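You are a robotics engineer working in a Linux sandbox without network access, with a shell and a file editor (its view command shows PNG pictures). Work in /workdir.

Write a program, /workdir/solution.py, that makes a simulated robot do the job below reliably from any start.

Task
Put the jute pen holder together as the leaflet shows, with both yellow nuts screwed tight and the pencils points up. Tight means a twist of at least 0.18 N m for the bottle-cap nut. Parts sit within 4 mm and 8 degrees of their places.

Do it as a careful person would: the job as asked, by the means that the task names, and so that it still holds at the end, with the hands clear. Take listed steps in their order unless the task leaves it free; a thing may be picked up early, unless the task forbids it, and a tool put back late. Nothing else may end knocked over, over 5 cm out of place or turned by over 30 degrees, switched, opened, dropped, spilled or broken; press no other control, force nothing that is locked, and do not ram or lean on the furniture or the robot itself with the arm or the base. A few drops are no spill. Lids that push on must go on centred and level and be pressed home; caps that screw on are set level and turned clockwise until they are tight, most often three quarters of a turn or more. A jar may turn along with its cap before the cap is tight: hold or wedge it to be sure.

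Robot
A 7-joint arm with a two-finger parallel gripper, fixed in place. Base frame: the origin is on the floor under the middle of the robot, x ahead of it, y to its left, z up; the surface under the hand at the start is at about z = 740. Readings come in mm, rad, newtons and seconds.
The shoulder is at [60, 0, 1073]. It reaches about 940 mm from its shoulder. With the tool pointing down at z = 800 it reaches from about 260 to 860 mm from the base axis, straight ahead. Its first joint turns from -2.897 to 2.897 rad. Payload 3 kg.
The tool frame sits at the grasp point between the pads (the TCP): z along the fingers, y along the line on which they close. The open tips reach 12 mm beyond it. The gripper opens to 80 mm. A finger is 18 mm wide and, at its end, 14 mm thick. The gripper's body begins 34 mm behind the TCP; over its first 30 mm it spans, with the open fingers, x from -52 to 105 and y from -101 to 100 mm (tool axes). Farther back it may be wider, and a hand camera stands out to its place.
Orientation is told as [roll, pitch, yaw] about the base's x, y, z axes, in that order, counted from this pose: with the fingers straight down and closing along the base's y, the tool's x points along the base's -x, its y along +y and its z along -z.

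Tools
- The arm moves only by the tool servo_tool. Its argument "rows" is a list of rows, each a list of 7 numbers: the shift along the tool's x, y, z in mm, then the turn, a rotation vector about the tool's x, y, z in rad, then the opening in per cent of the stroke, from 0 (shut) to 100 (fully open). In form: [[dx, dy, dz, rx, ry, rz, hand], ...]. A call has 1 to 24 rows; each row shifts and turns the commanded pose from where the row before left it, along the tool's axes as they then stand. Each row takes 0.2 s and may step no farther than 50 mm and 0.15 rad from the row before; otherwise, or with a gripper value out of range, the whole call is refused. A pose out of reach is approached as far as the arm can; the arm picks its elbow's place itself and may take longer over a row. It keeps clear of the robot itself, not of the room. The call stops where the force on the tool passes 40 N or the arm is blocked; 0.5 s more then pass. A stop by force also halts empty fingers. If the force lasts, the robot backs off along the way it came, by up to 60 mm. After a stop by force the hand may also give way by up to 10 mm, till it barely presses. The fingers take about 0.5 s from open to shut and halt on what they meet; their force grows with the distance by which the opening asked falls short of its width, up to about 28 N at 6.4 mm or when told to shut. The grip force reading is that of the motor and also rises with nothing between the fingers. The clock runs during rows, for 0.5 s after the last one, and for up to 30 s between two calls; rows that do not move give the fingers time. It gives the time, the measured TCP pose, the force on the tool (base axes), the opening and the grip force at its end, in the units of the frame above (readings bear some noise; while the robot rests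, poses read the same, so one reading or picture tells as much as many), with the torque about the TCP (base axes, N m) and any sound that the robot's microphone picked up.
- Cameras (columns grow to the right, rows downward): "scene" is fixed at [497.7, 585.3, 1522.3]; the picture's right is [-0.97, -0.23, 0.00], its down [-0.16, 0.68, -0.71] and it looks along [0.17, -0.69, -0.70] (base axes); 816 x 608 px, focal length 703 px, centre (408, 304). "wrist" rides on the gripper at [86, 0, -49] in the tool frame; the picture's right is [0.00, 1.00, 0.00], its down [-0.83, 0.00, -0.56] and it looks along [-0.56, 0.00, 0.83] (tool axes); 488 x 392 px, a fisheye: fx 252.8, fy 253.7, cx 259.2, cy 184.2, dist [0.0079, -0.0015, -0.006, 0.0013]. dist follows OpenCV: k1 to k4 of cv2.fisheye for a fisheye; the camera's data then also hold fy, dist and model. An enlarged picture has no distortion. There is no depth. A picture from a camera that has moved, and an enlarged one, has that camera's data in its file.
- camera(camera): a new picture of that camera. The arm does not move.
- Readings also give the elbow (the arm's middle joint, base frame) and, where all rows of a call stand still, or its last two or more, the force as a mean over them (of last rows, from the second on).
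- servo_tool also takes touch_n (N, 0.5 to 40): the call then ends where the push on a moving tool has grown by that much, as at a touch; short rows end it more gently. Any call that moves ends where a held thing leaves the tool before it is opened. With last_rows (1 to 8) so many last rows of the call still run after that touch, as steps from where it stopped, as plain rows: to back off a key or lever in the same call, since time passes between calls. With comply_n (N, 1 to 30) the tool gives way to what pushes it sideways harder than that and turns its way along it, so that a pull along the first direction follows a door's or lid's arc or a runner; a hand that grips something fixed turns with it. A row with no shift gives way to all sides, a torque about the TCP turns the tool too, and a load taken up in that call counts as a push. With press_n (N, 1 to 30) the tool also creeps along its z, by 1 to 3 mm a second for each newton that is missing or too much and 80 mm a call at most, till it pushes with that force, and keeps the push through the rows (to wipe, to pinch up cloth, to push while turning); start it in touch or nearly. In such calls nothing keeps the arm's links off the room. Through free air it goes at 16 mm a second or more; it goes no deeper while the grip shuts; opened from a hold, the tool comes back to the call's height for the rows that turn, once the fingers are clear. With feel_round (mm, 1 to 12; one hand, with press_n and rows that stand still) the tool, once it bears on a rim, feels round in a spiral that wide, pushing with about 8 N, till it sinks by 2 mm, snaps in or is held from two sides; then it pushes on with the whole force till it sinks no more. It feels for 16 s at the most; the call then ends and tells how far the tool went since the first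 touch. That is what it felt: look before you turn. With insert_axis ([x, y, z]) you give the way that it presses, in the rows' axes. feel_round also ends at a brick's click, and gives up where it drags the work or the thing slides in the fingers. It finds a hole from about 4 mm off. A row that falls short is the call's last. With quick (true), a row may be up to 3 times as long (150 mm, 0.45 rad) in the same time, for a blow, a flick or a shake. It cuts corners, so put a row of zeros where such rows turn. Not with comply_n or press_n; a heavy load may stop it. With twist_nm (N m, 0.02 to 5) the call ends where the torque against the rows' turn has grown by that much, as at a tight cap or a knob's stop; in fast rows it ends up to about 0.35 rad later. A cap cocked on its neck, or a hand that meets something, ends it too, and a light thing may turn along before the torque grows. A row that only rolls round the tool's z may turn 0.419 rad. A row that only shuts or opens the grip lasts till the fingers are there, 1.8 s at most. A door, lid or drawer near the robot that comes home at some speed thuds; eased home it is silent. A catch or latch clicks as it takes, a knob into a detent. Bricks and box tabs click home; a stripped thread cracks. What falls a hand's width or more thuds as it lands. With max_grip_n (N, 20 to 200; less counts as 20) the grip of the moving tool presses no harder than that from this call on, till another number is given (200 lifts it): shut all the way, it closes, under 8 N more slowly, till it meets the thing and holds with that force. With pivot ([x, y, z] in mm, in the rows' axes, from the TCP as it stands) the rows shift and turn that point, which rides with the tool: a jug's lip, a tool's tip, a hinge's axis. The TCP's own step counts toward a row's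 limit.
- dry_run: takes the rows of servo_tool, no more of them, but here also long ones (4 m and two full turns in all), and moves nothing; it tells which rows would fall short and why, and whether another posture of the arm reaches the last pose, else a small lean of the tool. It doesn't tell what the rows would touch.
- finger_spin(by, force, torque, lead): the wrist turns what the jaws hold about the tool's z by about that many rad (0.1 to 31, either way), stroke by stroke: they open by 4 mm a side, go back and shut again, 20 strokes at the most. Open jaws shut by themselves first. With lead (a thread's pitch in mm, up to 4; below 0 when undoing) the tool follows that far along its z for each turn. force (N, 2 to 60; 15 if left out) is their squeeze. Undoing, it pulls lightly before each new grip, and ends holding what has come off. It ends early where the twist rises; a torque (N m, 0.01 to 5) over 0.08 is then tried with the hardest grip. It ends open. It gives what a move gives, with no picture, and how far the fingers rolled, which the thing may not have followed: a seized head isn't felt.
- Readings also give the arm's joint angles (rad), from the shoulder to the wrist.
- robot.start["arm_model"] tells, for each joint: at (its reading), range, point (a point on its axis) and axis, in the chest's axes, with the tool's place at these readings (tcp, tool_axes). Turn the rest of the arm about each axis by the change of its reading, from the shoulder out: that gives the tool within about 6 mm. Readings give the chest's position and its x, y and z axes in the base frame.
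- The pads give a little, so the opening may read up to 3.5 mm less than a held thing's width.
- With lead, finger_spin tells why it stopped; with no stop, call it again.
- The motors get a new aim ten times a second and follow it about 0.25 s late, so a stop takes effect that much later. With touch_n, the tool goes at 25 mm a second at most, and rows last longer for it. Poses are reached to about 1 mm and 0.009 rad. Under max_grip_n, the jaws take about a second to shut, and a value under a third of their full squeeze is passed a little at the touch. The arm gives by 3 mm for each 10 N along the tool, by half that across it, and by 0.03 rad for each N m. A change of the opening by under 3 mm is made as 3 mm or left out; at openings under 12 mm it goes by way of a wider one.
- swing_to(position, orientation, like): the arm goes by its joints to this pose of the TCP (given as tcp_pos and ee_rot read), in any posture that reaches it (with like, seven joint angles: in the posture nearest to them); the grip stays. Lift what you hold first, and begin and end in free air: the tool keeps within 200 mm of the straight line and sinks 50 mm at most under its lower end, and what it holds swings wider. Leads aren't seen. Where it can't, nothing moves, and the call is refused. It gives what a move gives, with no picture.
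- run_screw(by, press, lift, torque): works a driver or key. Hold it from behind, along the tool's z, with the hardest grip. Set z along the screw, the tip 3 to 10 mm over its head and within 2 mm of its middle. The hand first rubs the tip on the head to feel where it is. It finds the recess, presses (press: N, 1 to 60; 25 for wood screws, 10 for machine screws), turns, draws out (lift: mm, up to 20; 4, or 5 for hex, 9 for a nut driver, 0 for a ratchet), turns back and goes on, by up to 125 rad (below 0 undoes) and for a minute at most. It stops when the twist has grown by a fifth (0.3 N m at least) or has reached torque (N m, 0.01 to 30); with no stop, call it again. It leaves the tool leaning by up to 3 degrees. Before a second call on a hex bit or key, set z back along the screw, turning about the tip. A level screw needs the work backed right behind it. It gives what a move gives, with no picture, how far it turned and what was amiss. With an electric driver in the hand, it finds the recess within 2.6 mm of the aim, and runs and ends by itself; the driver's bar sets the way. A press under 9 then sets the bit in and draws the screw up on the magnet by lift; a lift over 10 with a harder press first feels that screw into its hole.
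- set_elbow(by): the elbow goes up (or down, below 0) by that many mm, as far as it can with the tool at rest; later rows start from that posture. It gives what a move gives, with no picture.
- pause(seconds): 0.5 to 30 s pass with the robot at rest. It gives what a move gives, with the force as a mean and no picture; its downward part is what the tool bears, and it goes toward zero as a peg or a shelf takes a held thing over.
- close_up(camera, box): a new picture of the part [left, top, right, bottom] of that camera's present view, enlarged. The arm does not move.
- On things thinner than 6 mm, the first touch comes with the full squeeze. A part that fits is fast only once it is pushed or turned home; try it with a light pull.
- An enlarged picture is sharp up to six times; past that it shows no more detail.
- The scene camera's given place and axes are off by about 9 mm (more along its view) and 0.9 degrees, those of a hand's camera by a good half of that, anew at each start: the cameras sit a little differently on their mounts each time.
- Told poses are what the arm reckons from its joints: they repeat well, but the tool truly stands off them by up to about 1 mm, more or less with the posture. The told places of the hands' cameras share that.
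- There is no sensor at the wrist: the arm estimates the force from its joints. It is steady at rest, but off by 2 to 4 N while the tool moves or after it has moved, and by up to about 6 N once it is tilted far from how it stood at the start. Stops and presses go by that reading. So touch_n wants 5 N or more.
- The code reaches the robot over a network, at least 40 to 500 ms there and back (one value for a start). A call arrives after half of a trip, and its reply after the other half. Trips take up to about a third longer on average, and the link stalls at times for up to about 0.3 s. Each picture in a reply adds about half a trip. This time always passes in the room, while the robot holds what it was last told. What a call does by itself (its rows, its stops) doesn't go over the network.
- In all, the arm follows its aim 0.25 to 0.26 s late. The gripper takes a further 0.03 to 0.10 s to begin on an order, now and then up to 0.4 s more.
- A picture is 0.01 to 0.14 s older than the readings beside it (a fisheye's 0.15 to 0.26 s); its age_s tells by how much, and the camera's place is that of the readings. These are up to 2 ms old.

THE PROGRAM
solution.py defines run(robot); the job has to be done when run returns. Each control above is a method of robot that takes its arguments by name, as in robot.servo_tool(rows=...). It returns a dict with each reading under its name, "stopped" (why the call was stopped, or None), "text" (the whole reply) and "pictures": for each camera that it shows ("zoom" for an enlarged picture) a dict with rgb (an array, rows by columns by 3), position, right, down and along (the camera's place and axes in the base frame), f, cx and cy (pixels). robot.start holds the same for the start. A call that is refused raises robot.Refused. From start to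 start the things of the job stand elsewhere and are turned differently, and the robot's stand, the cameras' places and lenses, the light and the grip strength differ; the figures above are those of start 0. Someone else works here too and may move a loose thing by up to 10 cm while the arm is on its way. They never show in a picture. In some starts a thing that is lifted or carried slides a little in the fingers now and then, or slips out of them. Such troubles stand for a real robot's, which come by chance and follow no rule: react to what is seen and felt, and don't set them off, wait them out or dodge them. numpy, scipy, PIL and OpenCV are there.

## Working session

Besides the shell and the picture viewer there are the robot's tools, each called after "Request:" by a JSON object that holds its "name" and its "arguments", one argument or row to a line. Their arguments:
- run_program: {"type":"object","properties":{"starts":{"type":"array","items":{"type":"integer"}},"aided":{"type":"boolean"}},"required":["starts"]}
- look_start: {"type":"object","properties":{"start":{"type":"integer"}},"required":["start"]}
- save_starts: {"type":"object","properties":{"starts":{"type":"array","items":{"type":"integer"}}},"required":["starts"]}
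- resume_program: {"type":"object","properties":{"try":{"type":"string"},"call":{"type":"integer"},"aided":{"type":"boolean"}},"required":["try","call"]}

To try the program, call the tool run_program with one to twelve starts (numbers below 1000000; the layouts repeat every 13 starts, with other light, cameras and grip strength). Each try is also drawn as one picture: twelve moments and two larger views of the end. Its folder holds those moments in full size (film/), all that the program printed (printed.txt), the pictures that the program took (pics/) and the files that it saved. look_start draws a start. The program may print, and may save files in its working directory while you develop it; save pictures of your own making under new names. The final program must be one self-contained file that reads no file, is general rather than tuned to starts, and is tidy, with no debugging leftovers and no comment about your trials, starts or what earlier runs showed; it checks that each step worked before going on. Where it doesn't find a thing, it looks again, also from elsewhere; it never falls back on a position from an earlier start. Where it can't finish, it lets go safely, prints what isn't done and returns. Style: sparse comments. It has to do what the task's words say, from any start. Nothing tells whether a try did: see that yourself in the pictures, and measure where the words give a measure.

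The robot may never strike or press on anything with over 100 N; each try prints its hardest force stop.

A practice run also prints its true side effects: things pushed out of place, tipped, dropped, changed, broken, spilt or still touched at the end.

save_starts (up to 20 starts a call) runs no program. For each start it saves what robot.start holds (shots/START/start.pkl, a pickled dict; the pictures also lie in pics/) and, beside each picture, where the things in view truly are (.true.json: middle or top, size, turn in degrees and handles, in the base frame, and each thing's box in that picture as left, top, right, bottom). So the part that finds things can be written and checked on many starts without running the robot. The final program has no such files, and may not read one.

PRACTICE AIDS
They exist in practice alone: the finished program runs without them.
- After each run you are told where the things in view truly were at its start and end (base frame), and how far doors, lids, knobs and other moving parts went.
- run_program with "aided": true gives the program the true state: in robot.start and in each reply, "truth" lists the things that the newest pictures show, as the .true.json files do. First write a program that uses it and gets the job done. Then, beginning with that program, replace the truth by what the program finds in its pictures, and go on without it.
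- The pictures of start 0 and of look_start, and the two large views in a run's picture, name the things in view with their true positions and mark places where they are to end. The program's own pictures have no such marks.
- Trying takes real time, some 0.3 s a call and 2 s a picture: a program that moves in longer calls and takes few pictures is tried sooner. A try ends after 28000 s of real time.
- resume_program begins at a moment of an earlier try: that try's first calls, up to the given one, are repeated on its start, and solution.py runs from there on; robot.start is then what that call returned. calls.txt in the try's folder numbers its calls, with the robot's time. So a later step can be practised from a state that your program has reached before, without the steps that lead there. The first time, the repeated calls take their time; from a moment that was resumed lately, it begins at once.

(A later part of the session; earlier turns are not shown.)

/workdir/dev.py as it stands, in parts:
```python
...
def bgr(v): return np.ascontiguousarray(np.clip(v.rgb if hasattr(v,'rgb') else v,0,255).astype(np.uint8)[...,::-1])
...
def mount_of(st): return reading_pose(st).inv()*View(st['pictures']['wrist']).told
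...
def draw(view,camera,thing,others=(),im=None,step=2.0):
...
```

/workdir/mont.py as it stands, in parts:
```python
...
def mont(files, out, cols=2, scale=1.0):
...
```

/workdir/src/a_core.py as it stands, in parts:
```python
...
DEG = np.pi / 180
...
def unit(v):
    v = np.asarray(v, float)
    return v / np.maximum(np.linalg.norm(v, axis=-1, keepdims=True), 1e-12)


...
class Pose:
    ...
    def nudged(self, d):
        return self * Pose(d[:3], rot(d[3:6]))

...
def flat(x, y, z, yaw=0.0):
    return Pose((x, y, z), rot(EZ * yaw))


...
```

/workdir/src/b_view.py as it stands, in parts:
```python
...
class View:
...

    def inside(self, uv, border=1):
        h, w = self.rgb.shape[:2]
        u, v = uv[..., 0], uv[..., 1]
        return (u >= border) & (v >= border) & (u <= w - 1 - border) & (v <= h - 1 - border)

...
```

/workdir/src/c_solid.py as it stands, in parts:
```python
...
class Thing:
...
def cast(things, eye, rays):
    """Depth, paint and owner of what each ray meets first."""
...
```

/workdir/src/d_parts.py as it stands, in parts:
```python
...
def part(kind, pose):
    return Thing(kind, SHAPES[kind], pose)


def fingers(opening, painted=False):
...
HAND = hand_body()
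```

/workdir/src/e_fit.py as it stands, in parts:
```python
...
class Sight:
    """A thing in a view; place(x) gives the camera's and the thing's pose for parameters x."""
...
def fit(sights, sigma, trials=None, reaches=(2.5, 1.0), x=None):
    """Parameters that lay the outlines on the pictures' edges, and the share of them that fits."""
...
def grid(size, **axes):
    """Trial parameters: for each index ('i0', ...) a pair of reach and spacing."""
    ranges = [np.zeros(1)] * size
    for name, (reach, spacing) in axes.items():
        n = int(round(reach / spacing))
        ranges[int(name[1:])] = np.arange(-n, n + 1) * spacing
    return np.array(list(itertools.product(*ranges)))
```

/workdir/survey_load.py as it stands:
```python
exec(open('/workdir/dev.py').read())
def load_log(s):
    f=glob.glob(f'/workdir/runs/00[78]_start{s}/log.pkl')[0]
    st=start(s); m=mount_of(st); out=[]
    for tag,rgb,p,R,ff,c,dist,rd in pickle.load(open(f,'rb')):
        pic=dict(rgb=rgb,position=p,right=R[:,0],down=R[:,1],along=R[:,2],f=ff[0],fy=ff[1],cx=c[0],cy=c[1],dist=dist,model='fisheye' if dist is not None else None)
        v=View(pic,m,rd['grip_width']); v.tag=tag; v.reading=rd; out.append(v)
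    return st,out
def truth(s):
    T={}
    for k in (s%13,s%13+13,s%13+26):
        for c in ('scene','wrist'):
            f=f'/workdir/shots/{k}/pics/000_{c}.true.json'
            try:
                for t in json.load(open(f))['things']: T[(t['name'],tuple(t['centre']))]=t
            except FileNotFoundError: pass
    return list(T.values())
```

View /workdir/v/a.png

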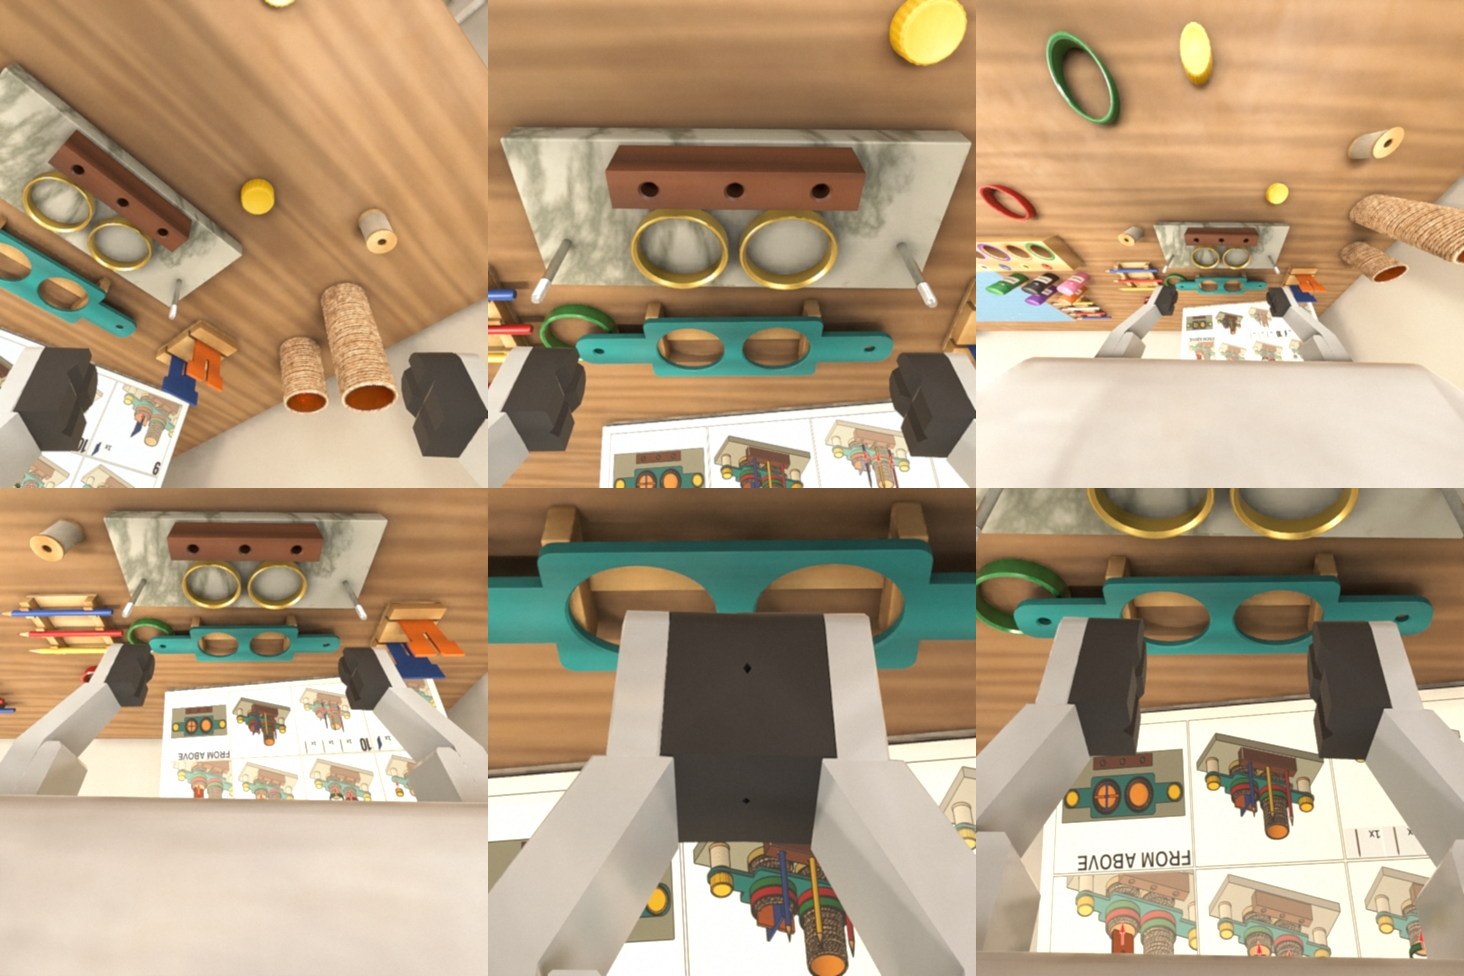

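View /workdir/v/b.png

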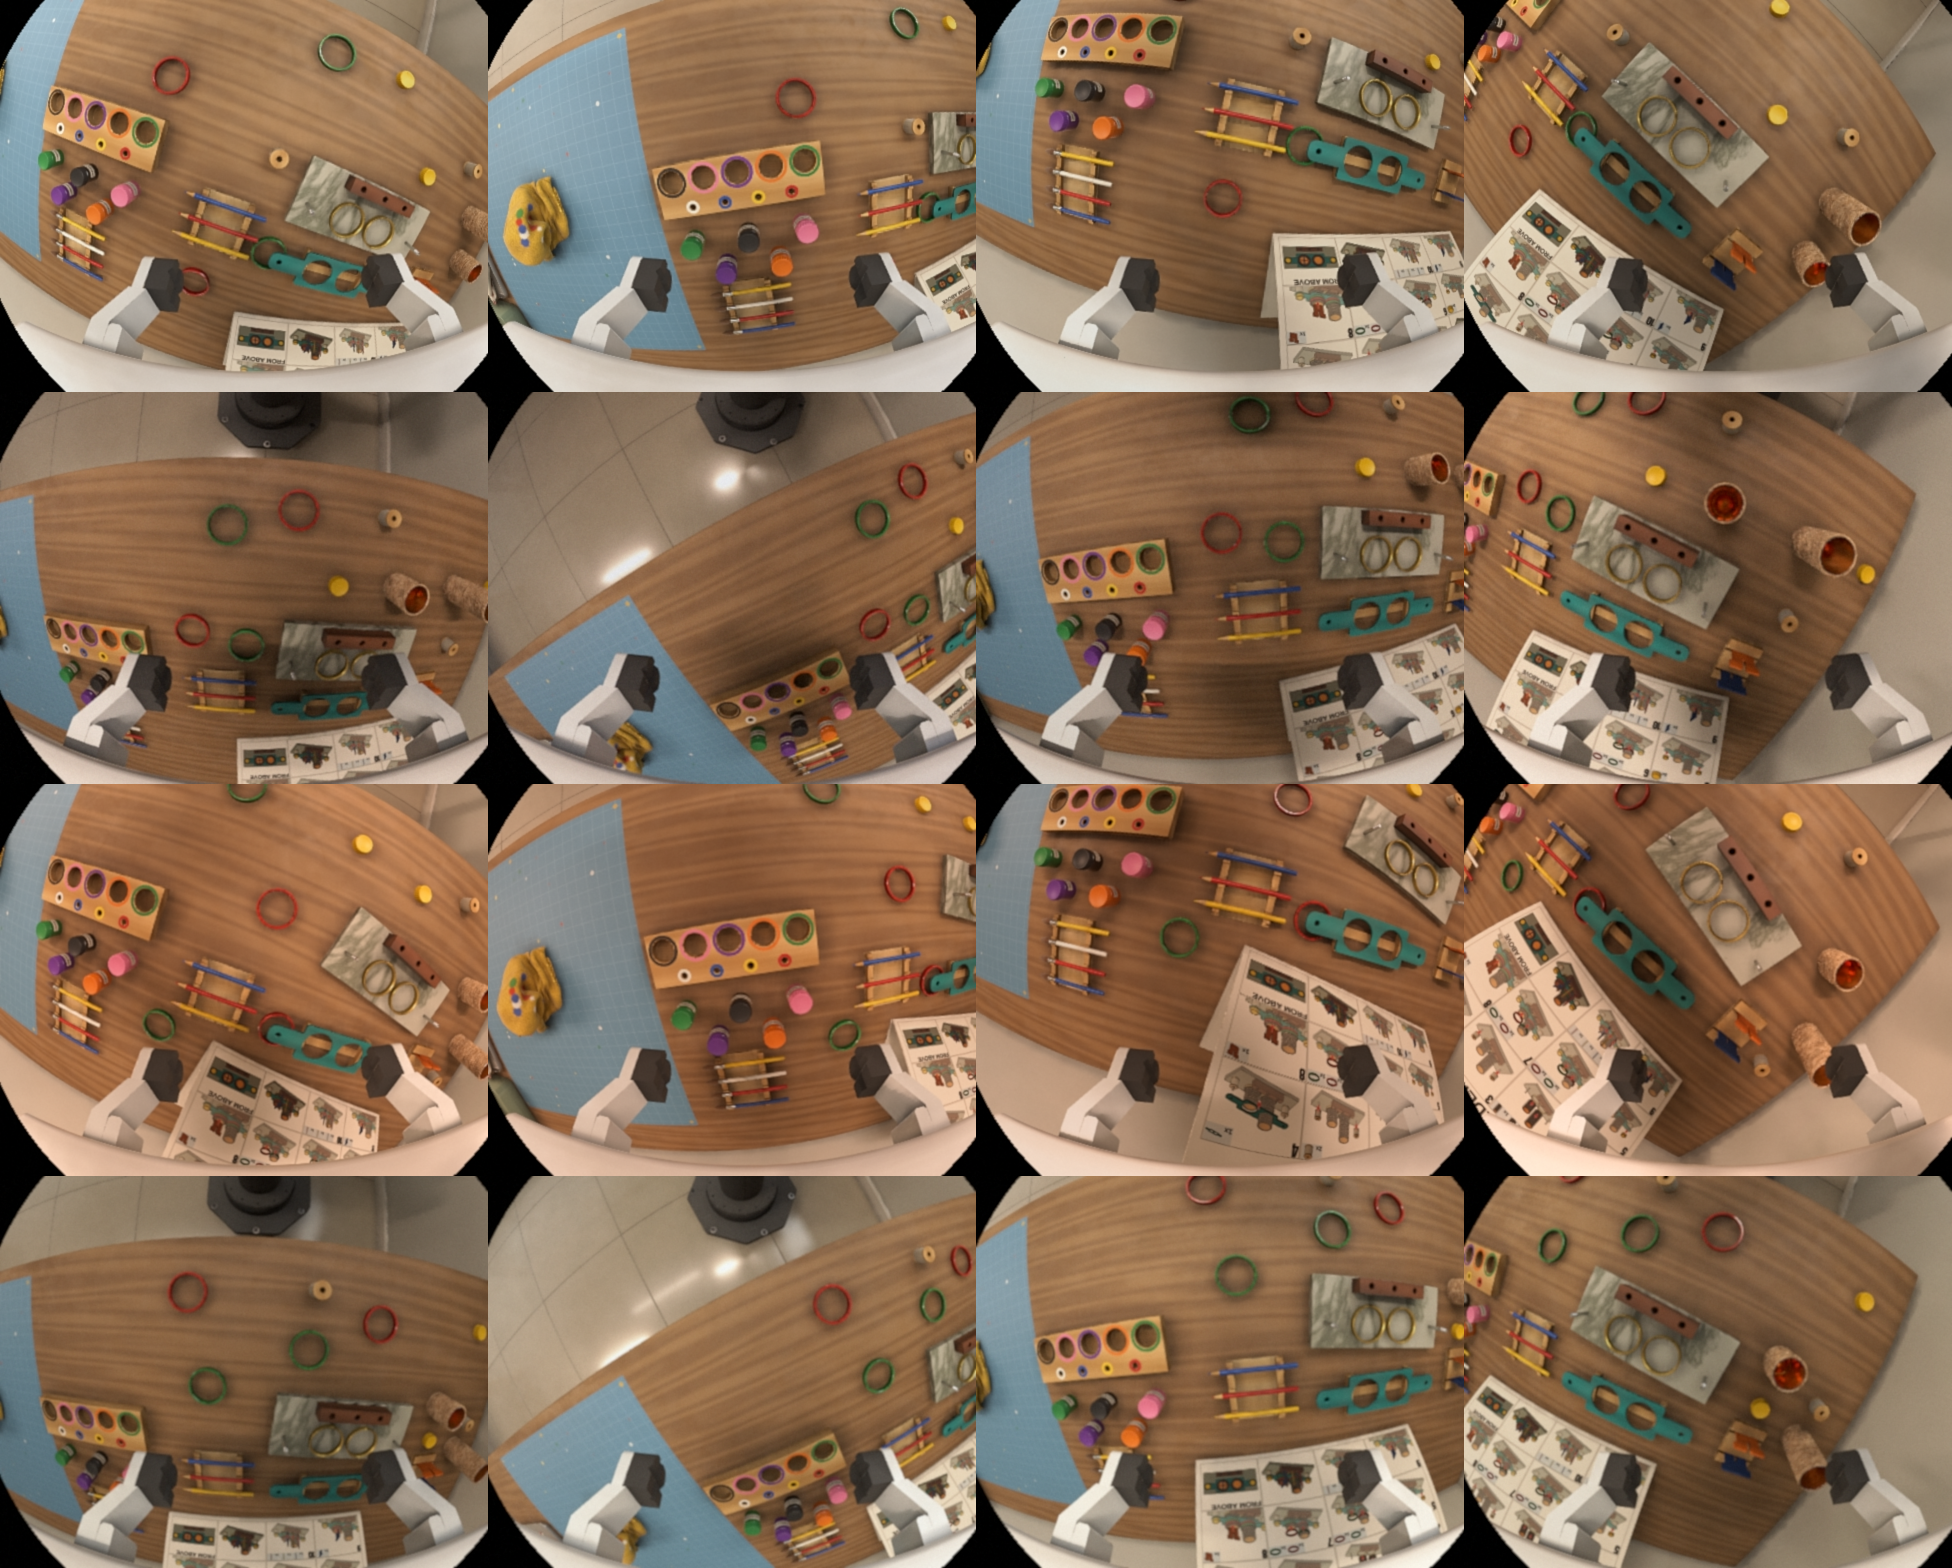

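```bash
cd /workdir && python3 - <<'EOF'
import re
s=open('src/b_view.py').read()
s=s.replace('''    def inside(self''','''    def rays(self, uv):
        """Directions of pixels in the camera's axes."""
        xy = (uv + 0.5 - self.centre) / self.f
        if self.dist is None:
            return unit(np.column_stack([xy, np.ones(len(xy))]))
        r = np.maximum(np.linalg.norm(xy, axis=1), 1e-9)
        t = np.linspace(0, 1.5, 200)
        t = np.interp(r, t * np.polyval([*self.dist[::-1], 1], t * t), t)
        return np.column_stack([xy / r[:, None] * np.sin(t)[:, None], np.cos(t)])

    def inside(self''')
open('src/b_view.py','w').write(s)
EOF
python3 - <<'EOF'
exec(open('/workdir/survey_load.py').read())
import time
ims=[]
for s in range(13,26):
    st,L=load_log(s)
    W=[v for v in L if v.tag=='wide']
    m=mount_of(st); v=W[0]
    h,w=v.rgb.shape[:2]
    uv=np.mgrid[:h,:w][::-1].reshape(2,-1).T[:]
    t=time.time()
    rays=v.rays(uv)
    d,_,_=cast([Thing('h',HAND+fingers(80),Pose())],m.p,rays@m.R.T)
    mask=(np.isinf(d)&(rays[:,2]>np.cos(60*DEG))).reshape(h,w)
    med=np.median(np.vstack([x.rgb[mask] for x in W]),0)
    # hand body colour
    body=np.median(np.vstack([x.rgb[375:388,200:320].reshape(-1,3) for x in W]),0)
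    print(s,np.round(time.time()-t,2),'wood',med,np.round(med/med[1],3),'body',body,np.round(body/body[1],3),'ratio',np.round(med/med[1]/(body/body[1]),3), 'f',v.f,v.centre,st['chest position'])
    if s<17:
        im=bgr(v); im[~mask]=im[~mask]//2+np.array([100,0,0],np.uint8); ims.append(im)
mont(ims,'v/a.png',2,1.3)
EOF
```

```text
13 0.37 wood [139. 110.  78.] [1.264 1.    0.709] body [199. 187. 173.] [1.064 1.    0.925] ratio [1.187 1.    0.766] f [252.8 253.7] [259.2 184.2] [0.1, 0.2, 1072.9]
14 0.33 wood [127. 104.  75.] [1.221 1.    0.721] body [203.  193.5 179. ] [1.049 1.    0.925] ratio [1.164 1.    0.78 ] f [252.8 253.7] [259.2 184.2] [-0.1, -0.1, 1072.9]
15 0.32 wood [159. 121.  84.] [1.314 1.    0.694] body [174. 150. 124.] [1.16  1.    0.827] ratio [1.133 1.    0.84 ] f [252.8 253.7] [259.2 184.2] [0.1, -0.1, 1072.9]
16 0.34 wood [118.  88.  62.] [1.341 1.    0.705] body [133. 113.  96.] [1.177 1.    0.85 ] ratio [1.139 1.    0.829] f [252.8 253.7] [259.2 184.2] [-0.0, 0.0, 1073.1]
17 0.31 wood [125.  94.  65.] [1.33  1.    0.691] body [133. 122. 106.] [1.09  1.    0.869] ratio [1.22  1.    0.796] f [252.8 253.7] [259.2 184.2] [0.1, -0.0, 1073.0]
18 0.31 wood [147. 116.  82.] [1.267 1.    0.707] body [158. 141. 120.] [1.121 1.    0.851] ratio [1.131 1.    0.831] f [252.8 253.7] [259.2 184.2] [0.0, -0.1, 1073.1]
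19 0.32 wood [123.  92.  62.] [1.337 1.    0.674] body [181. 168. 157.] [1.077 1.    0.935] ratio [1.241 1.    0.721] f [252.8 253.7] [259.2 184.2] [-0.0, 0.0, 1072.9]
20 0.32 wood [146. 103.  67.] [1.417 1.    0.65 ] body [184. 147. 120.] [1.252 1.    0.816] ratio [1.132 1.    0.797] f [252.8 253.7] [259.2 184.2] [-0.0, -0.1, 1073.1]
21 0.3 wood [135. 109.  77.] [1.239 1.    0.706] body [140. 120. 110.] [1.167 1.    0.917] ratio [1.062 1.    0.771] f [252.8 253.7] [259.2 184.2] [0.1, 0.1, 1072.9]
22 0.3 wood [138. 107.  75.] [1.29  1.    0.701] body [161. 144. 128.] [1.118 1.    0.889] ratio [1.154 1.    0.789] f [252.8 253.7] [259.2 184.2] [0.1, -0.1, 1073.0]
23 0.29 wood [130. 101.  70.] [1.287 1.    0.693] body [134. 127. 106.] [1.055 1.    0.835] ratio [1.22 1.   0.83] f [252.8 253.7] [259.2 184.2] [-0.1, -0.0, 1073.2]
24 0.3 wood [146. 117.  86.] [1.248 1.    0.735] body [183. 171. 151.] [1.07  1.    0.883] ratio [1.166 1.    0.832] f [252.8 253.7] [259.2 184.2] [0.1, -0.0, 1073.0]
25 0.29 wood [150. 114.  78.] [1.316 1.    0.684] body [179. 156. 134.] [1.147 1.    0.859] ratio [1.147 1.    0.797] f [252.8 253.7] [259.2 184.2] [0.1, 0.0, 1073.1]
```

View /workdir/v/a.png

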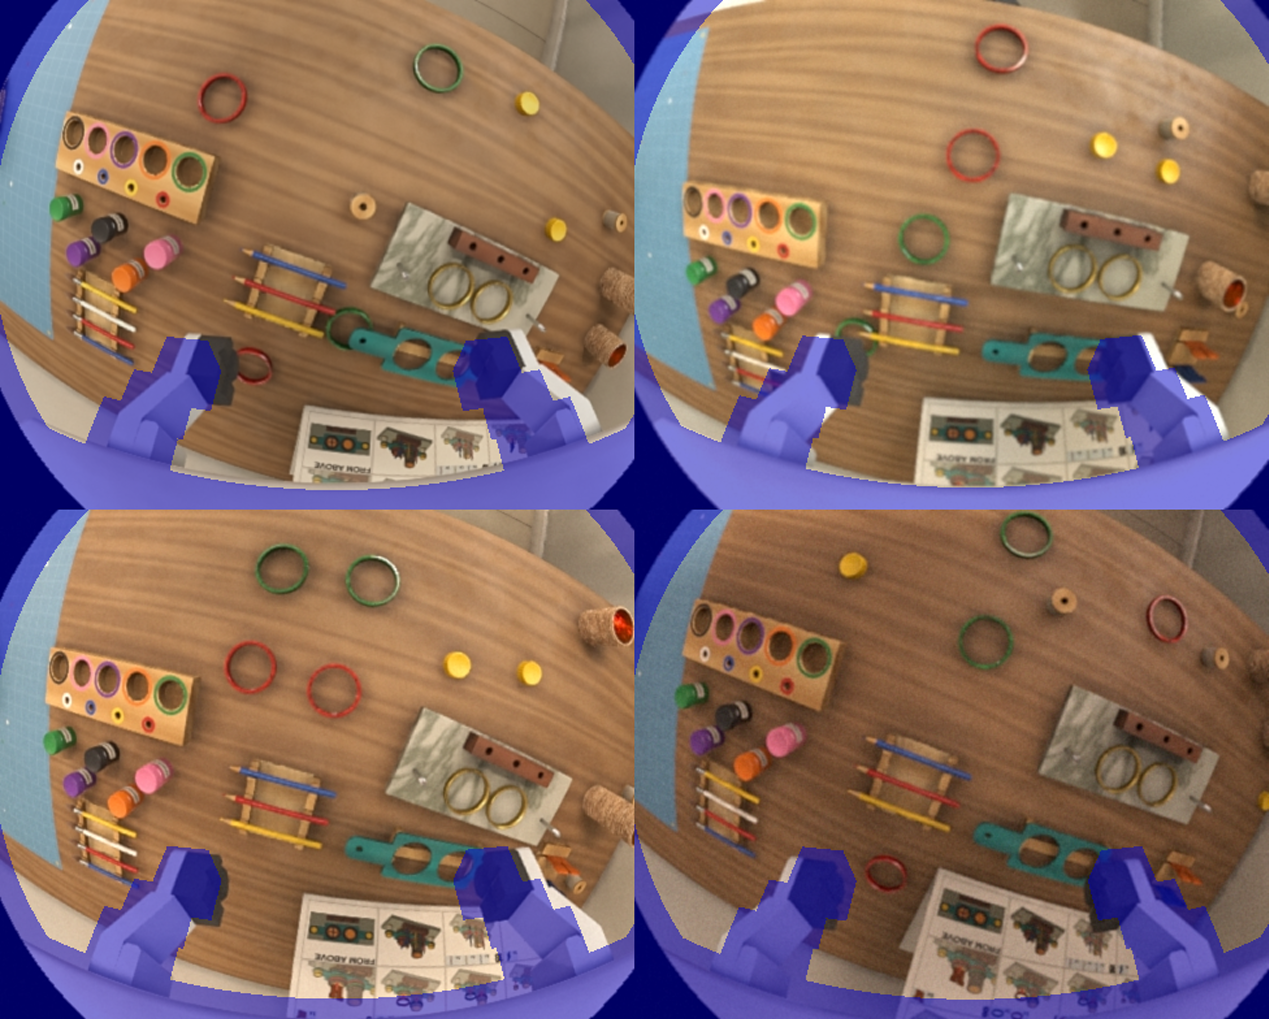

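```bash
cd /workdir && cat > t_fing.py <<'EOF'
exec(open('/workdir/survey_load.py').read())
import time
def finger_sights(F):
    return [Sight(v,Thing('fingers',fingers(v.width,True),v.tool),lambda x,v=v:(v.told.nudged(x[:6]),v.tool),step=1.0) for v in F]
if __name__=='__main__':
  ims=[]
  for s in range(13,26):
    st,L=load_log(s)
    F=[v for v in L if v.tag=='finger']
    t=time.time()
    x,share=fit(finger_sights(F),[5,5,5,.012,.012,.012],grid(6,i0=(9,.75),i1=(9,.75),i2=(9,1.5)),reaches=(1.5,.8,.5))
    print(s,x[:3],x[3:]*1000,round(share,2),round(time.time()-t,1),[v.width for v in F])
    if s in (13,16,20,23):
        for v in F: ims.append(draw(v,v.told.nudged(x),Thing('f',fingers(v.width,True),v.tool),step=1.0))
  mont(ims,'v/a.png',4,.9)
EOF
python3 t_fing.py
```

```text
13 [-5.448  1.158 -1.63 ] [-3.746 -6.647 10.02 ] 0.7 0.1 [80.0, 80.0, 30.2, 30.2]
14 [-3.762 -0.052 -1.556] [-2.39  -5.752 -2.034] 0.69 0.1 [80.0, 80.0, 30.4, 30.4]
15 [-4.178  0.498  5.72 ] [-3.104 -7.038  2.69 ] 0.72 0.1 [80.1, 80.1, 30.4, 30.4]
16 [ 2.474 -2.635  3.749] [ 0.031  2.361 -2.279] 0.68 0.1 [80.2, 80.2, 30.0, 30.0]
17 [-3.21   1.358  6.504] [-3.998 -2.256 -4.229] 0.74 0.1 [80.0, 80.0, 30.2, 30.2]
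18 [ 0.948 -1.939  1.671] [-0.35   6.329 -0.973] 0.67 0.1 [80.0, 80.0, 29.5, 29.5]
19 [ 5.353 -1.689 -7.638] [-3.785  4.788  1.776] 0.47 0.1 [80.1, 80.1, 29.7, 29.7]
20 [-5.487 -1.493 -1.38 ] [-2.897 -5.771 11.393] 0.38 0.1 [79.9, 79.9, 30.0, 30.0]
21 [-3.329  1.282  2.701] [-1.283 -0.234 -2.804] 0.67 0.1 [79.9, 79.9, 30.0, 30.0]
22 [ 2.301 -0.029  0.556] [-0.757  2.662 -1.219] 0.72 0.1 [80.1, 80.1, 30.4, 30.4]
23 [-4.614 -4.95   4.145] [ 5.688 -1.737  2.311] 0.6 0.1 [80.1, 80.1, 30.4, 30.4]
24 [ 0.964 -5.384  7.268] [-4.212  9.275 -2.128] 0.67 0.1 [80.1, 80.1, 30.4, 30.4]
25 [ 3.035 -0.598  0.463] [-2.844 -1.023  6.038] 0.77 0.1 [80.0, 80.0, 30.2, 30.2]
```

View /workdir/v/a.png

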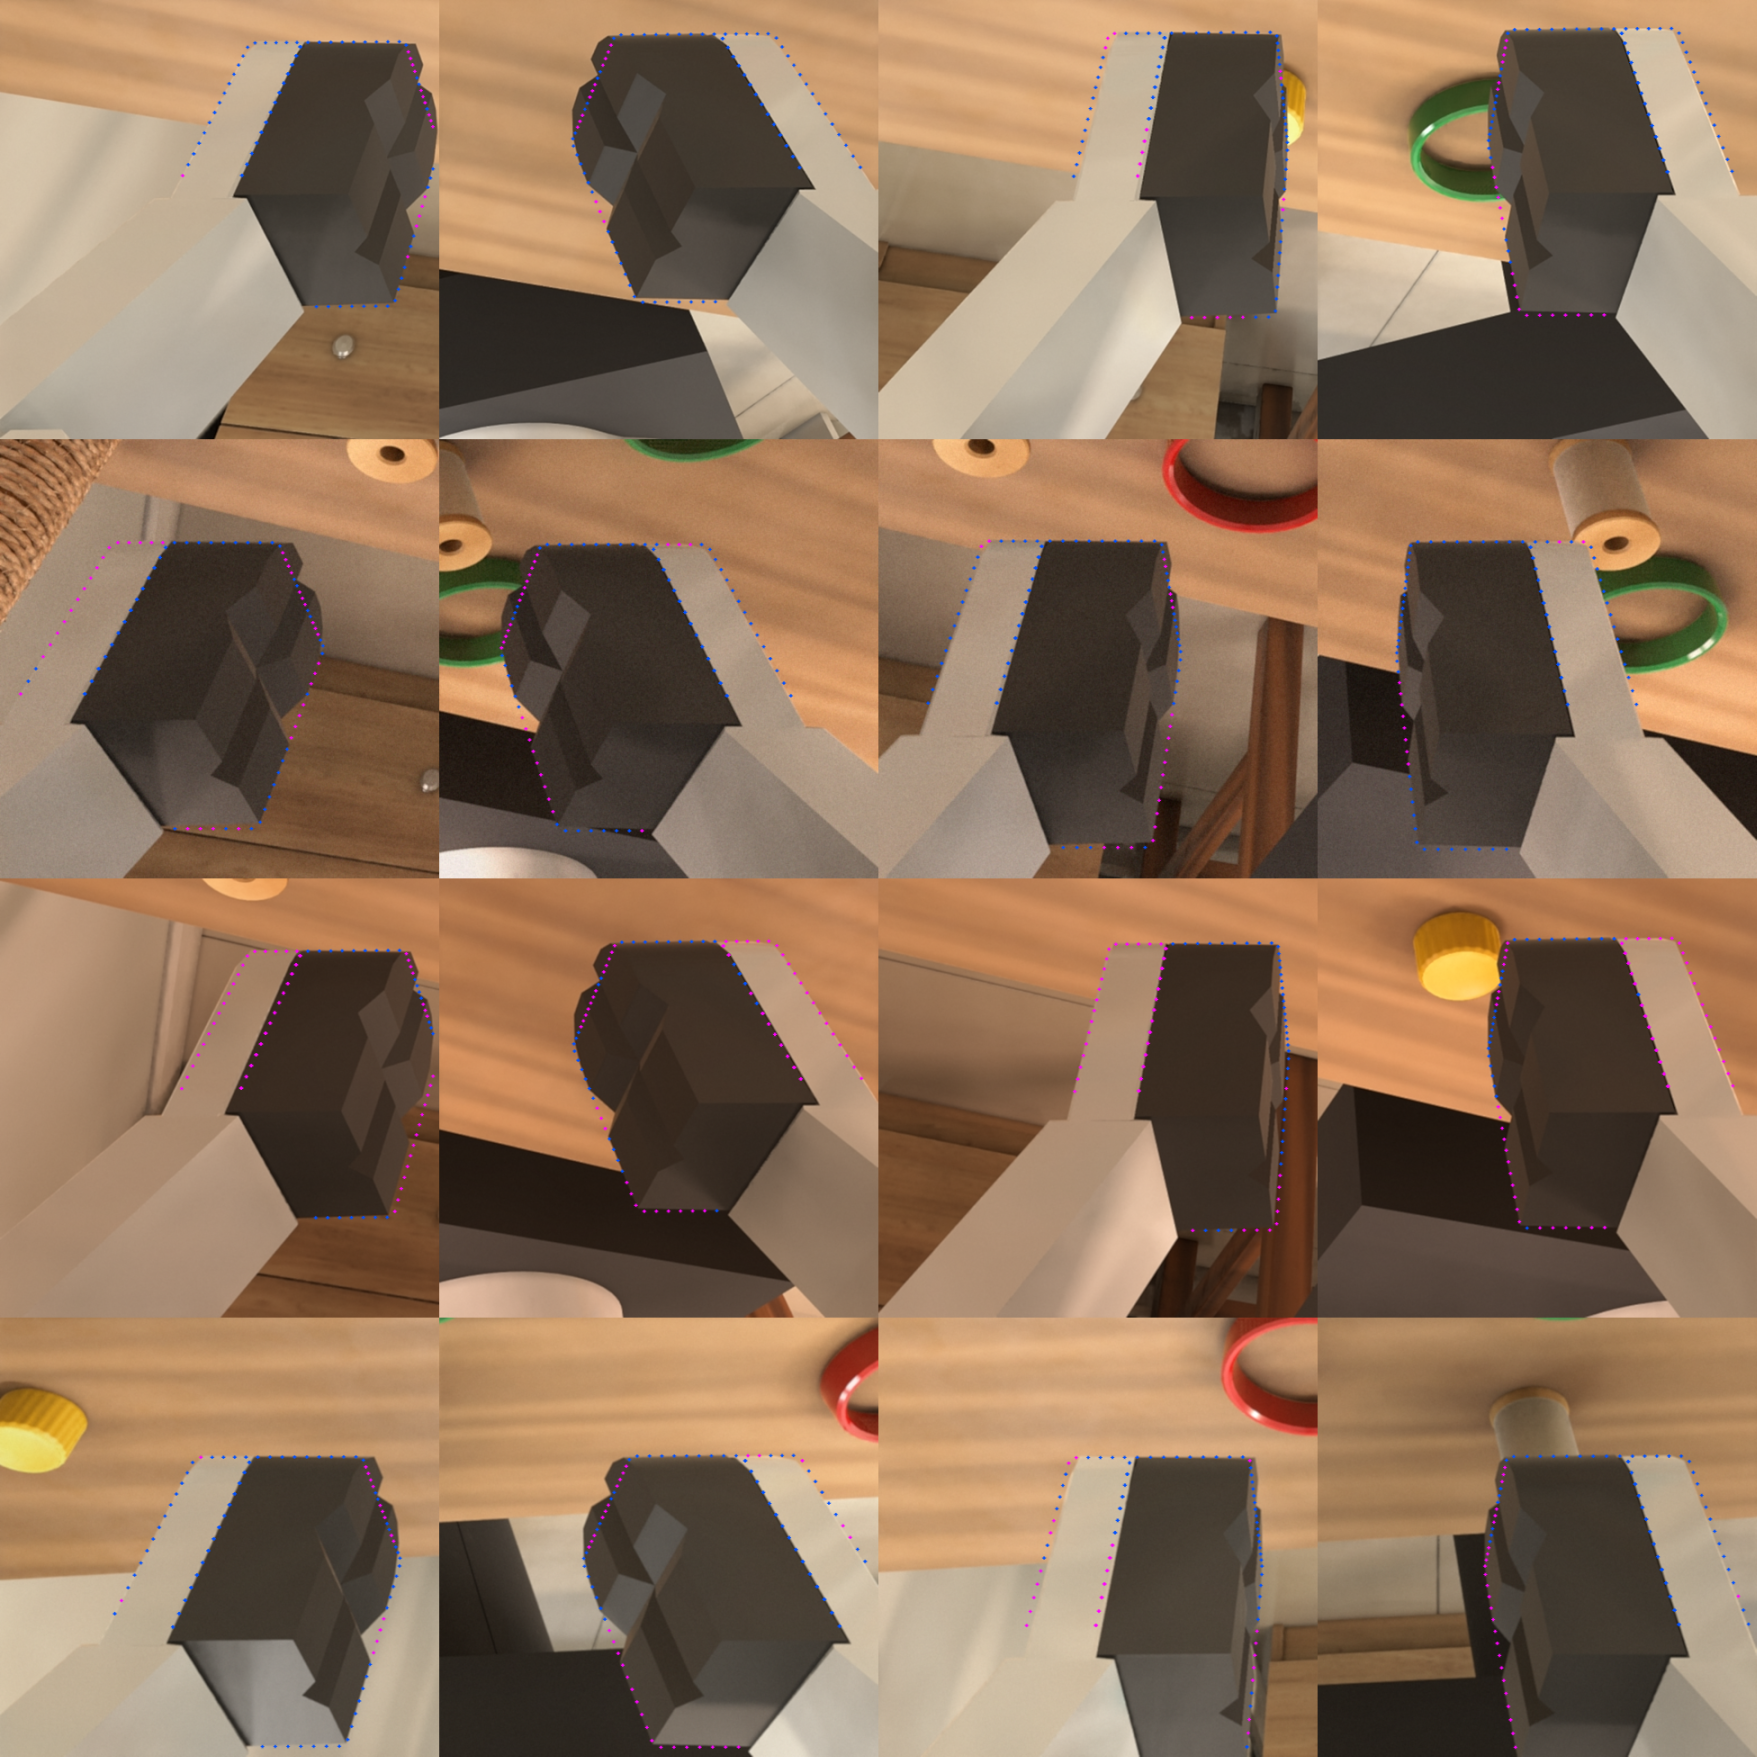

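```bash
cd /workdir && cat >> survey_load.py <<'EOF'
WOOD=np.array([1.25,1.0,0.74])
def wb(views):
    px=np.vstack([v.rgb[20:240:3,60:430:3].reshape(-1,3) for v in views])+1
    c=np.log(px/px[:,1:2]); m=np.log(WOOD)
    for r in (0.25,0.1,0.06,0.06):
        m=np.median(c[np.abs(c-m).max(1)<r],0)
    return (WOOD/np.exp(m)).astype(np.float32)
def load(s):
    st,L=load_log(s); g=wb([v for v in L if v.tag=='wide'])
    for v in L: v.rgb*=g
    return st,L,g
def tpose(T,name,i=0):
    t=[t for t in T if name in t['name']][i]; return flat(*t['centre'][:2],740,t['yaw']*DEG)
EOF
cat > t_cal.py <<'EOF'
exec(open('/workdir/survey_load.py').read())
import time
out={}; ims=[]
for s in range(13,26):
    st,L,g=load(s); T=truth(s); B0=tpose(T,'marble')
    F=[v for v in L if v.tag=='finger']; Z=[v for v in L if v.tag=='base']
    fs=[Sight(v,Thing('fingers',fingers(v.width,True),v.tool),lambda x,v=v:(v.told.nudged(x[:6]),v.tool),step=1.0) for v in F]
    xf,sf=fit(fs,[5,5,5,.012,.012,.012],grid(6,i0=(9,.75),i1=(9,.75),i2=(9,1.5)),reaches=(1.5,.8,.5))
    t=time.time()
    bs=[Sight(v,part('base',B0),lambda x,v=v:(v.told.nudged(x[:6]),B0.nudged(x[6:])),[Thing('h',HAND+fingers(v.width),v.tool)],step=3) for v in Z]
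    x,sb=fit(bs,[5,5,5,.012,.012,.012,10,10,10,.005,.005,.05],None,reaches=(5,2.5,1.2,.8),x=np.r_[xf,np.zeros(6)])
    print(s,g,'base',x[:3],x[3:6]*1000,'pose',x[6:9],x[9:]*1000,round(sb,2),'| finger-base',(xf-x[:6])*[1,1,1,1000,1000,1000],round(sf,2),round(time.time()-t,1))
    out[s]=x
    if s in (16,20):
        for v in Z[:6]: ims.append(draw(v,v.told.nudged(x[:6]),part('base',B0.nudged(x[6:])),[Thing('h',HAND+fingers(v.width),v.tool)]))
pickle.dump(out,open('cal.pkl','wb'))
mont(ims,'v/a.png',4,.9)
EOF
python3 t_cal.py
```

```text
13 [0.929 1.    1.071] base [-6.494  3.068 -2.822] [5.527 0.733 6.485] pose [0.566 1.134 0.845] [0.115 0.475 2.722] 0.81 | finger-base [  1.077  -1.981   1.212 -10.114  -7.776   3.351] 0.7 0.7
14 [0.948 1.    1.077] base [-2.223  1.481 -2.838] [ -2.834 -15.548  12.608] pose [-2.175  0.057  1.821] [ 0.367  3.371 -8.145] 0.67 | finger-base [ -2.634  -1.272   1.502   1.962  17.119 -17.777] 0.66 0.7
15 [0.902 1.    1.09 ] base [-3.806  1.317  4.909] [-4.323 -8.913  4.927] pose [-0.144 -0.128  0.709] [ -1.466   0.162 -13.666] 0.81 | finger-base [-0.374 -0.824  0.803  1.079  1.716 -2.628] 0.75 0.7
16 [0.862 1.    1.083] base [ 2.984 -2.077  2.906] [-6.722 -0.765  3.548] pose [ 0.198 -0.583  1.22 ] [ -2.053  -0.077 -16.469] 0.77 | finger-base [-0.657 -0.456  0.754  7.97   4.292 -6.241] 0.72 0.7
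17 [0.884 1.    1.091] base [-3.496  2.079  5.586] [-7.593  1.     1.009] pose [-0.751 -0.135 -0.139] [ -1.392   1.53  -17.705] 0.75 | finger-base [ 0.237 -0.928  1.02   1.406 -2.638 -5.049] 0.77 0.5
18 [0.929 1.    1.067] base [ 1.961 -1.917  1.939] [-8.453 -4.723  2.721] pose [-0.147 -0.777 -0.425] [-1.193 -0.297  9.375] 0.82 | finger-base [-0.87   0.061 -0.241  8.713  9.63  -3.156] 0.72 0.7
19 [0.87  1.    1.115] base [ 4.86  -1.026 -8.29 ] [-4.17   8.198 -0.045] pose [0.002 0.586 0.71 ] [ -1.451  -0.167 -10.163] 0.82 | finger-base [ 1.082 -0.776  0.777 -1.066 -7.855  3.194] 0.8 0.7
20 [0.816 1.    1.161] base [-6.722 -0.608 -1.216] [-2.88   2.715  3.954] pose [ 0.023 -1.61   0.624] [-4.363 -0.939  1.309] 0.78 | finger-base [ 1.355 -0.465  0.467  1.883 -7.813  7.21 ] 0.76 0.7
21 [0.924 1.    1.099] base [-1.961  2.409  2.186] [  2.996 -11.524  11.12 ] pose [-0.477  0.156  0.349] [ -1.581   1.788 -13.233] 0.79 | finger-base [ -1.466  -1.02    0.541  -2.363  13.25  -12.064] 0.67 0.7
22 [0.917 1.    1.067] base [3.084 1.278 0.255] [ 1.088 -5.741  2.188] pose [0.18  0.136 0.133] [ -0.05   -0.495 -10.986] 0.8 | finger-base [ 0.38  -1.397  0.726 -4.44  -1.495  0.829] 0.74 0.7
23 [0.92  1.    1.087] base [-4.725 -3.416  3.435] [5.468 1.634 3.012] pose [-0.503  0.74   1.071] [  1.739   1.799 -15.442] 0.79 | finger-base [ 0.103 -1.498  0.688  0.579 -3.296 -0.72 ] 0.61 0.6
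24 [0.957 1.    1.03 ] base [ 2.208 -5.751  7.201] [-12.686  -2.024   3.802] pose [ 0.48  -0.504  0.231] [-0.932 -0.384  0.3  ] 0.79 | finger-base [ 0.469  0.492 -0.12  10.239 -1.232  0.153] 0.74 0.7
25 [0.896 1.    1.082] base [2.736 0.044 0.398] [-3.725 -0.598  3.102] pose [-0.588  0.635  0.169] [1.053 0.153 6.712] 0.81 | finger-base [ 0.573 -0.628  0.148  0.532 -2.673  3.976] 0.8 0.7
```

View /workdir/v/a.png

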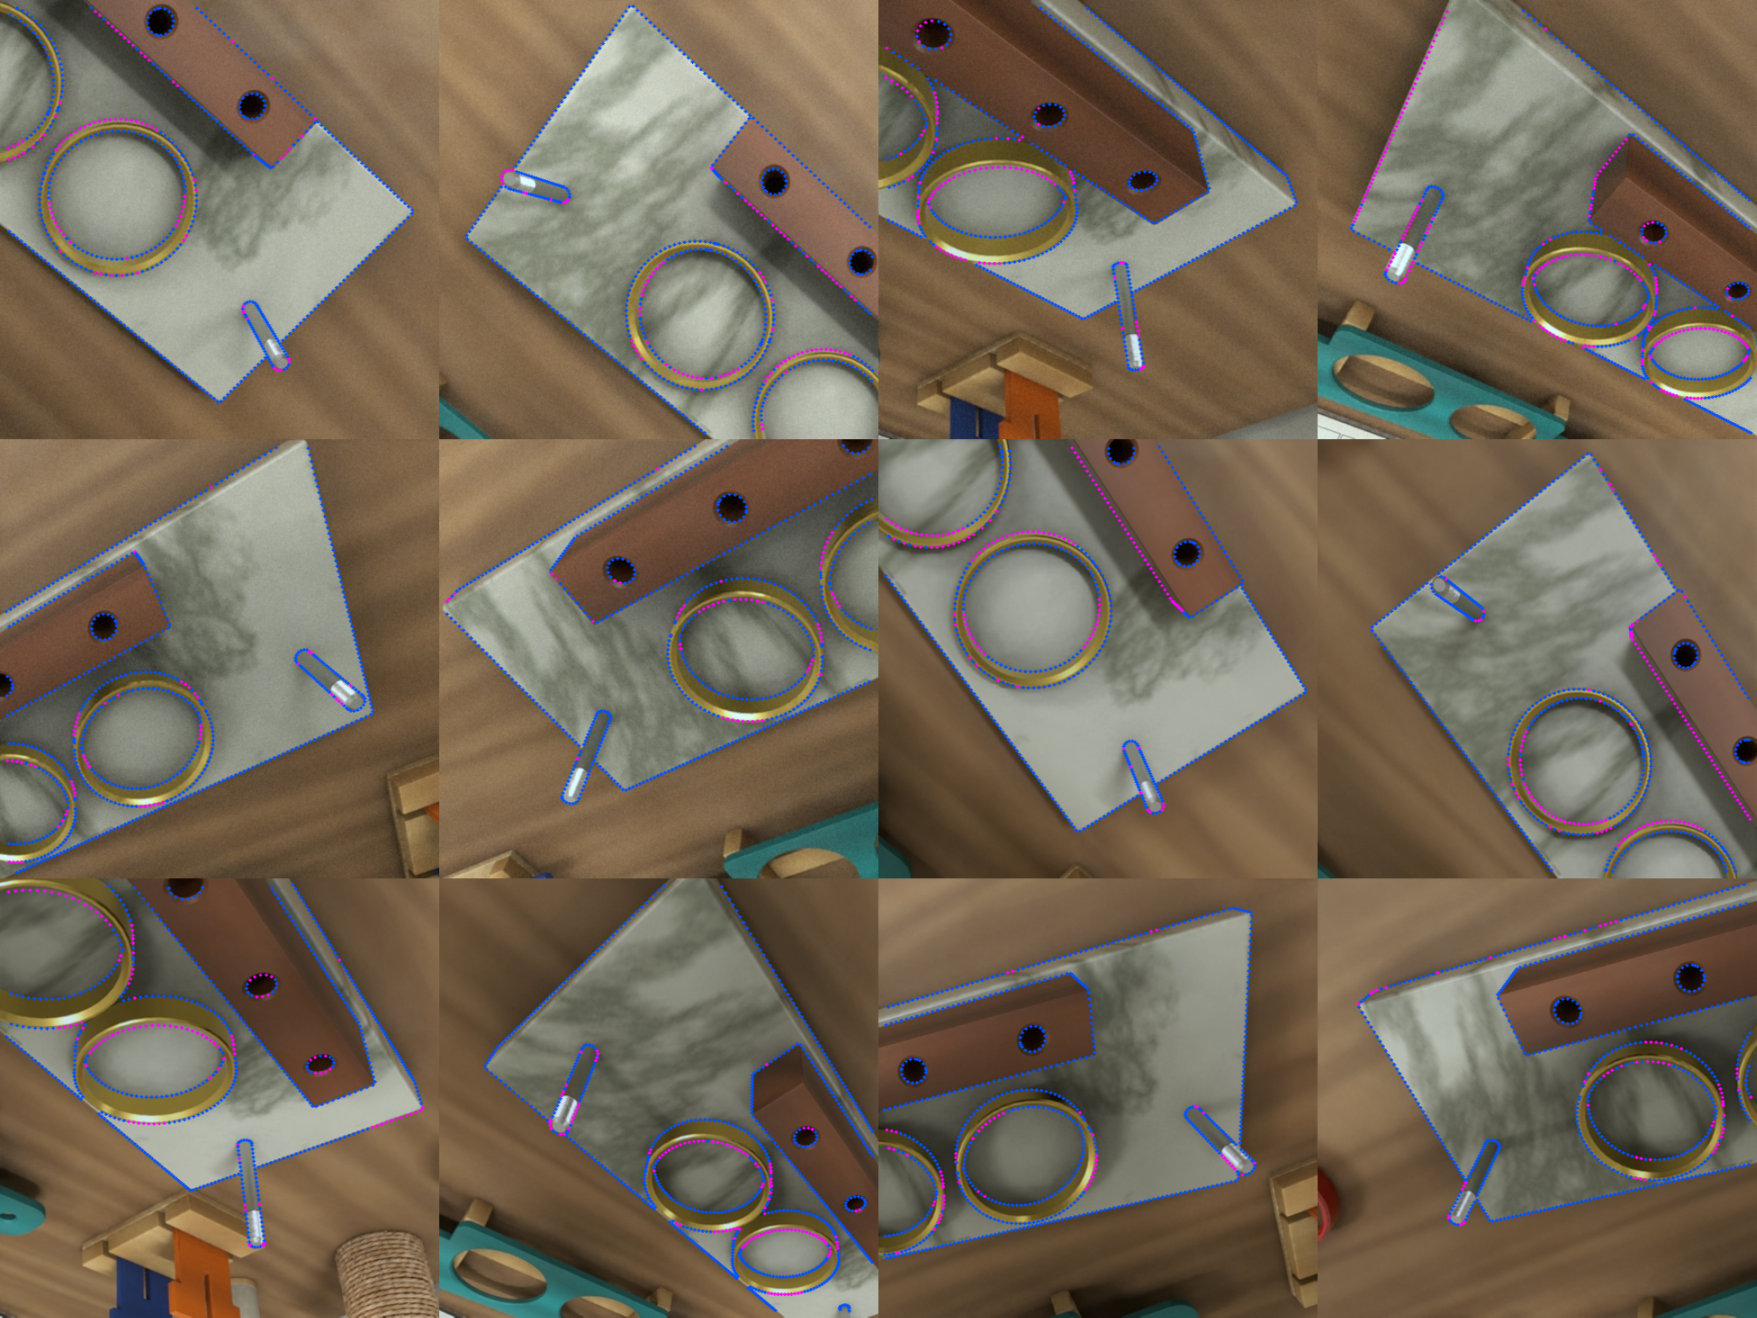

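```bash
cd /workdir && cat > t_cal2.py <<'EOF'
exec(open('/workdir/survey_load.py').read())
cal=pickle.load(open('cal.pkl','rb'))
D=[];items=[];p0=dict(tip=11,back=-5,pad=9.8,fin=14.8,hx=8.5,fx=8.5,inner=0.0,ftip=11);sig={'*':1.0}
for s in range(13,26):
    st,L,g=load(s); x=cal[s]
    F=[v for v in L if v.tag=='finger']
    fs=[Sight(v,Thing('fingers',fingers(v.width,True),v.tool),lambda y,v=v:(v.told.nudged(x[:6]+np.r_[y,0,0,0]),v.tool),step=1.0) for v in F]
    y,sf=fit(fs,[5,5,5],grid(3,i0=(3,.5),i1=(3,.5),i2=(3,.75)),reaches=(1.5,.8,.5,.5))
    m=mount_of(st)
    print(s,y,'tool axes',m.R@y,round(sf,2)); D.append(m.R@y)
print(np.mean(D,0),np.std(D,0))
EOF
python3 t_cal2.py
```

```text
13 [ 0.048 -1.009  0.897] tool axes [0.329 0.048 1.31 ] 0.76
14 [-0.135 -1.454  0.208] tool axes [ 1.085 -0.134  0.99 ] 0.54
15 [-0.091 -0.922  0.991] tool axes [ 0.205 -0.091  1.338] 0.71
16 [-0.025 -1.244  0.819] tool axes [ 0.57  -0.023  1.376] 0.63
17 [ 0.261 -0.93   0.941] tool axes [0.239 0.261 1.302] 0.67
18 [ 0.218 -0.605  0.378] tool axes [0.287 0.218 0.654] 0.75
19 [-0.002 -0.699  0.635] tool axes [ 0.22  -0.003  0.918] 0.83
20 [ 0.059 -0.486  0.519] tool axes [0.112 0.058 0.702] 0.74
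21 [ 0.346 -0.662  0.995] tool axes [-0.013  0.347  1.194] 0.71
22 [ 0.187 -1.016  0.526] tool axes [0.544 0.185 1.007] 0.73
23 [-0.173 -1.554  0.707] tool axes [ 0.885 -0.171  1.46 ] 0.6
24 [ 0.355 -0.355  0.32 ] tool axes [0.115 0.355 0.464] 0.75
25 [ 0.029 -0.612  0.029] tool axes [0.49  0.029 0.368] 0.79
[0.39  0.083 1.006] [0.305 0.168 0.35 ]
```

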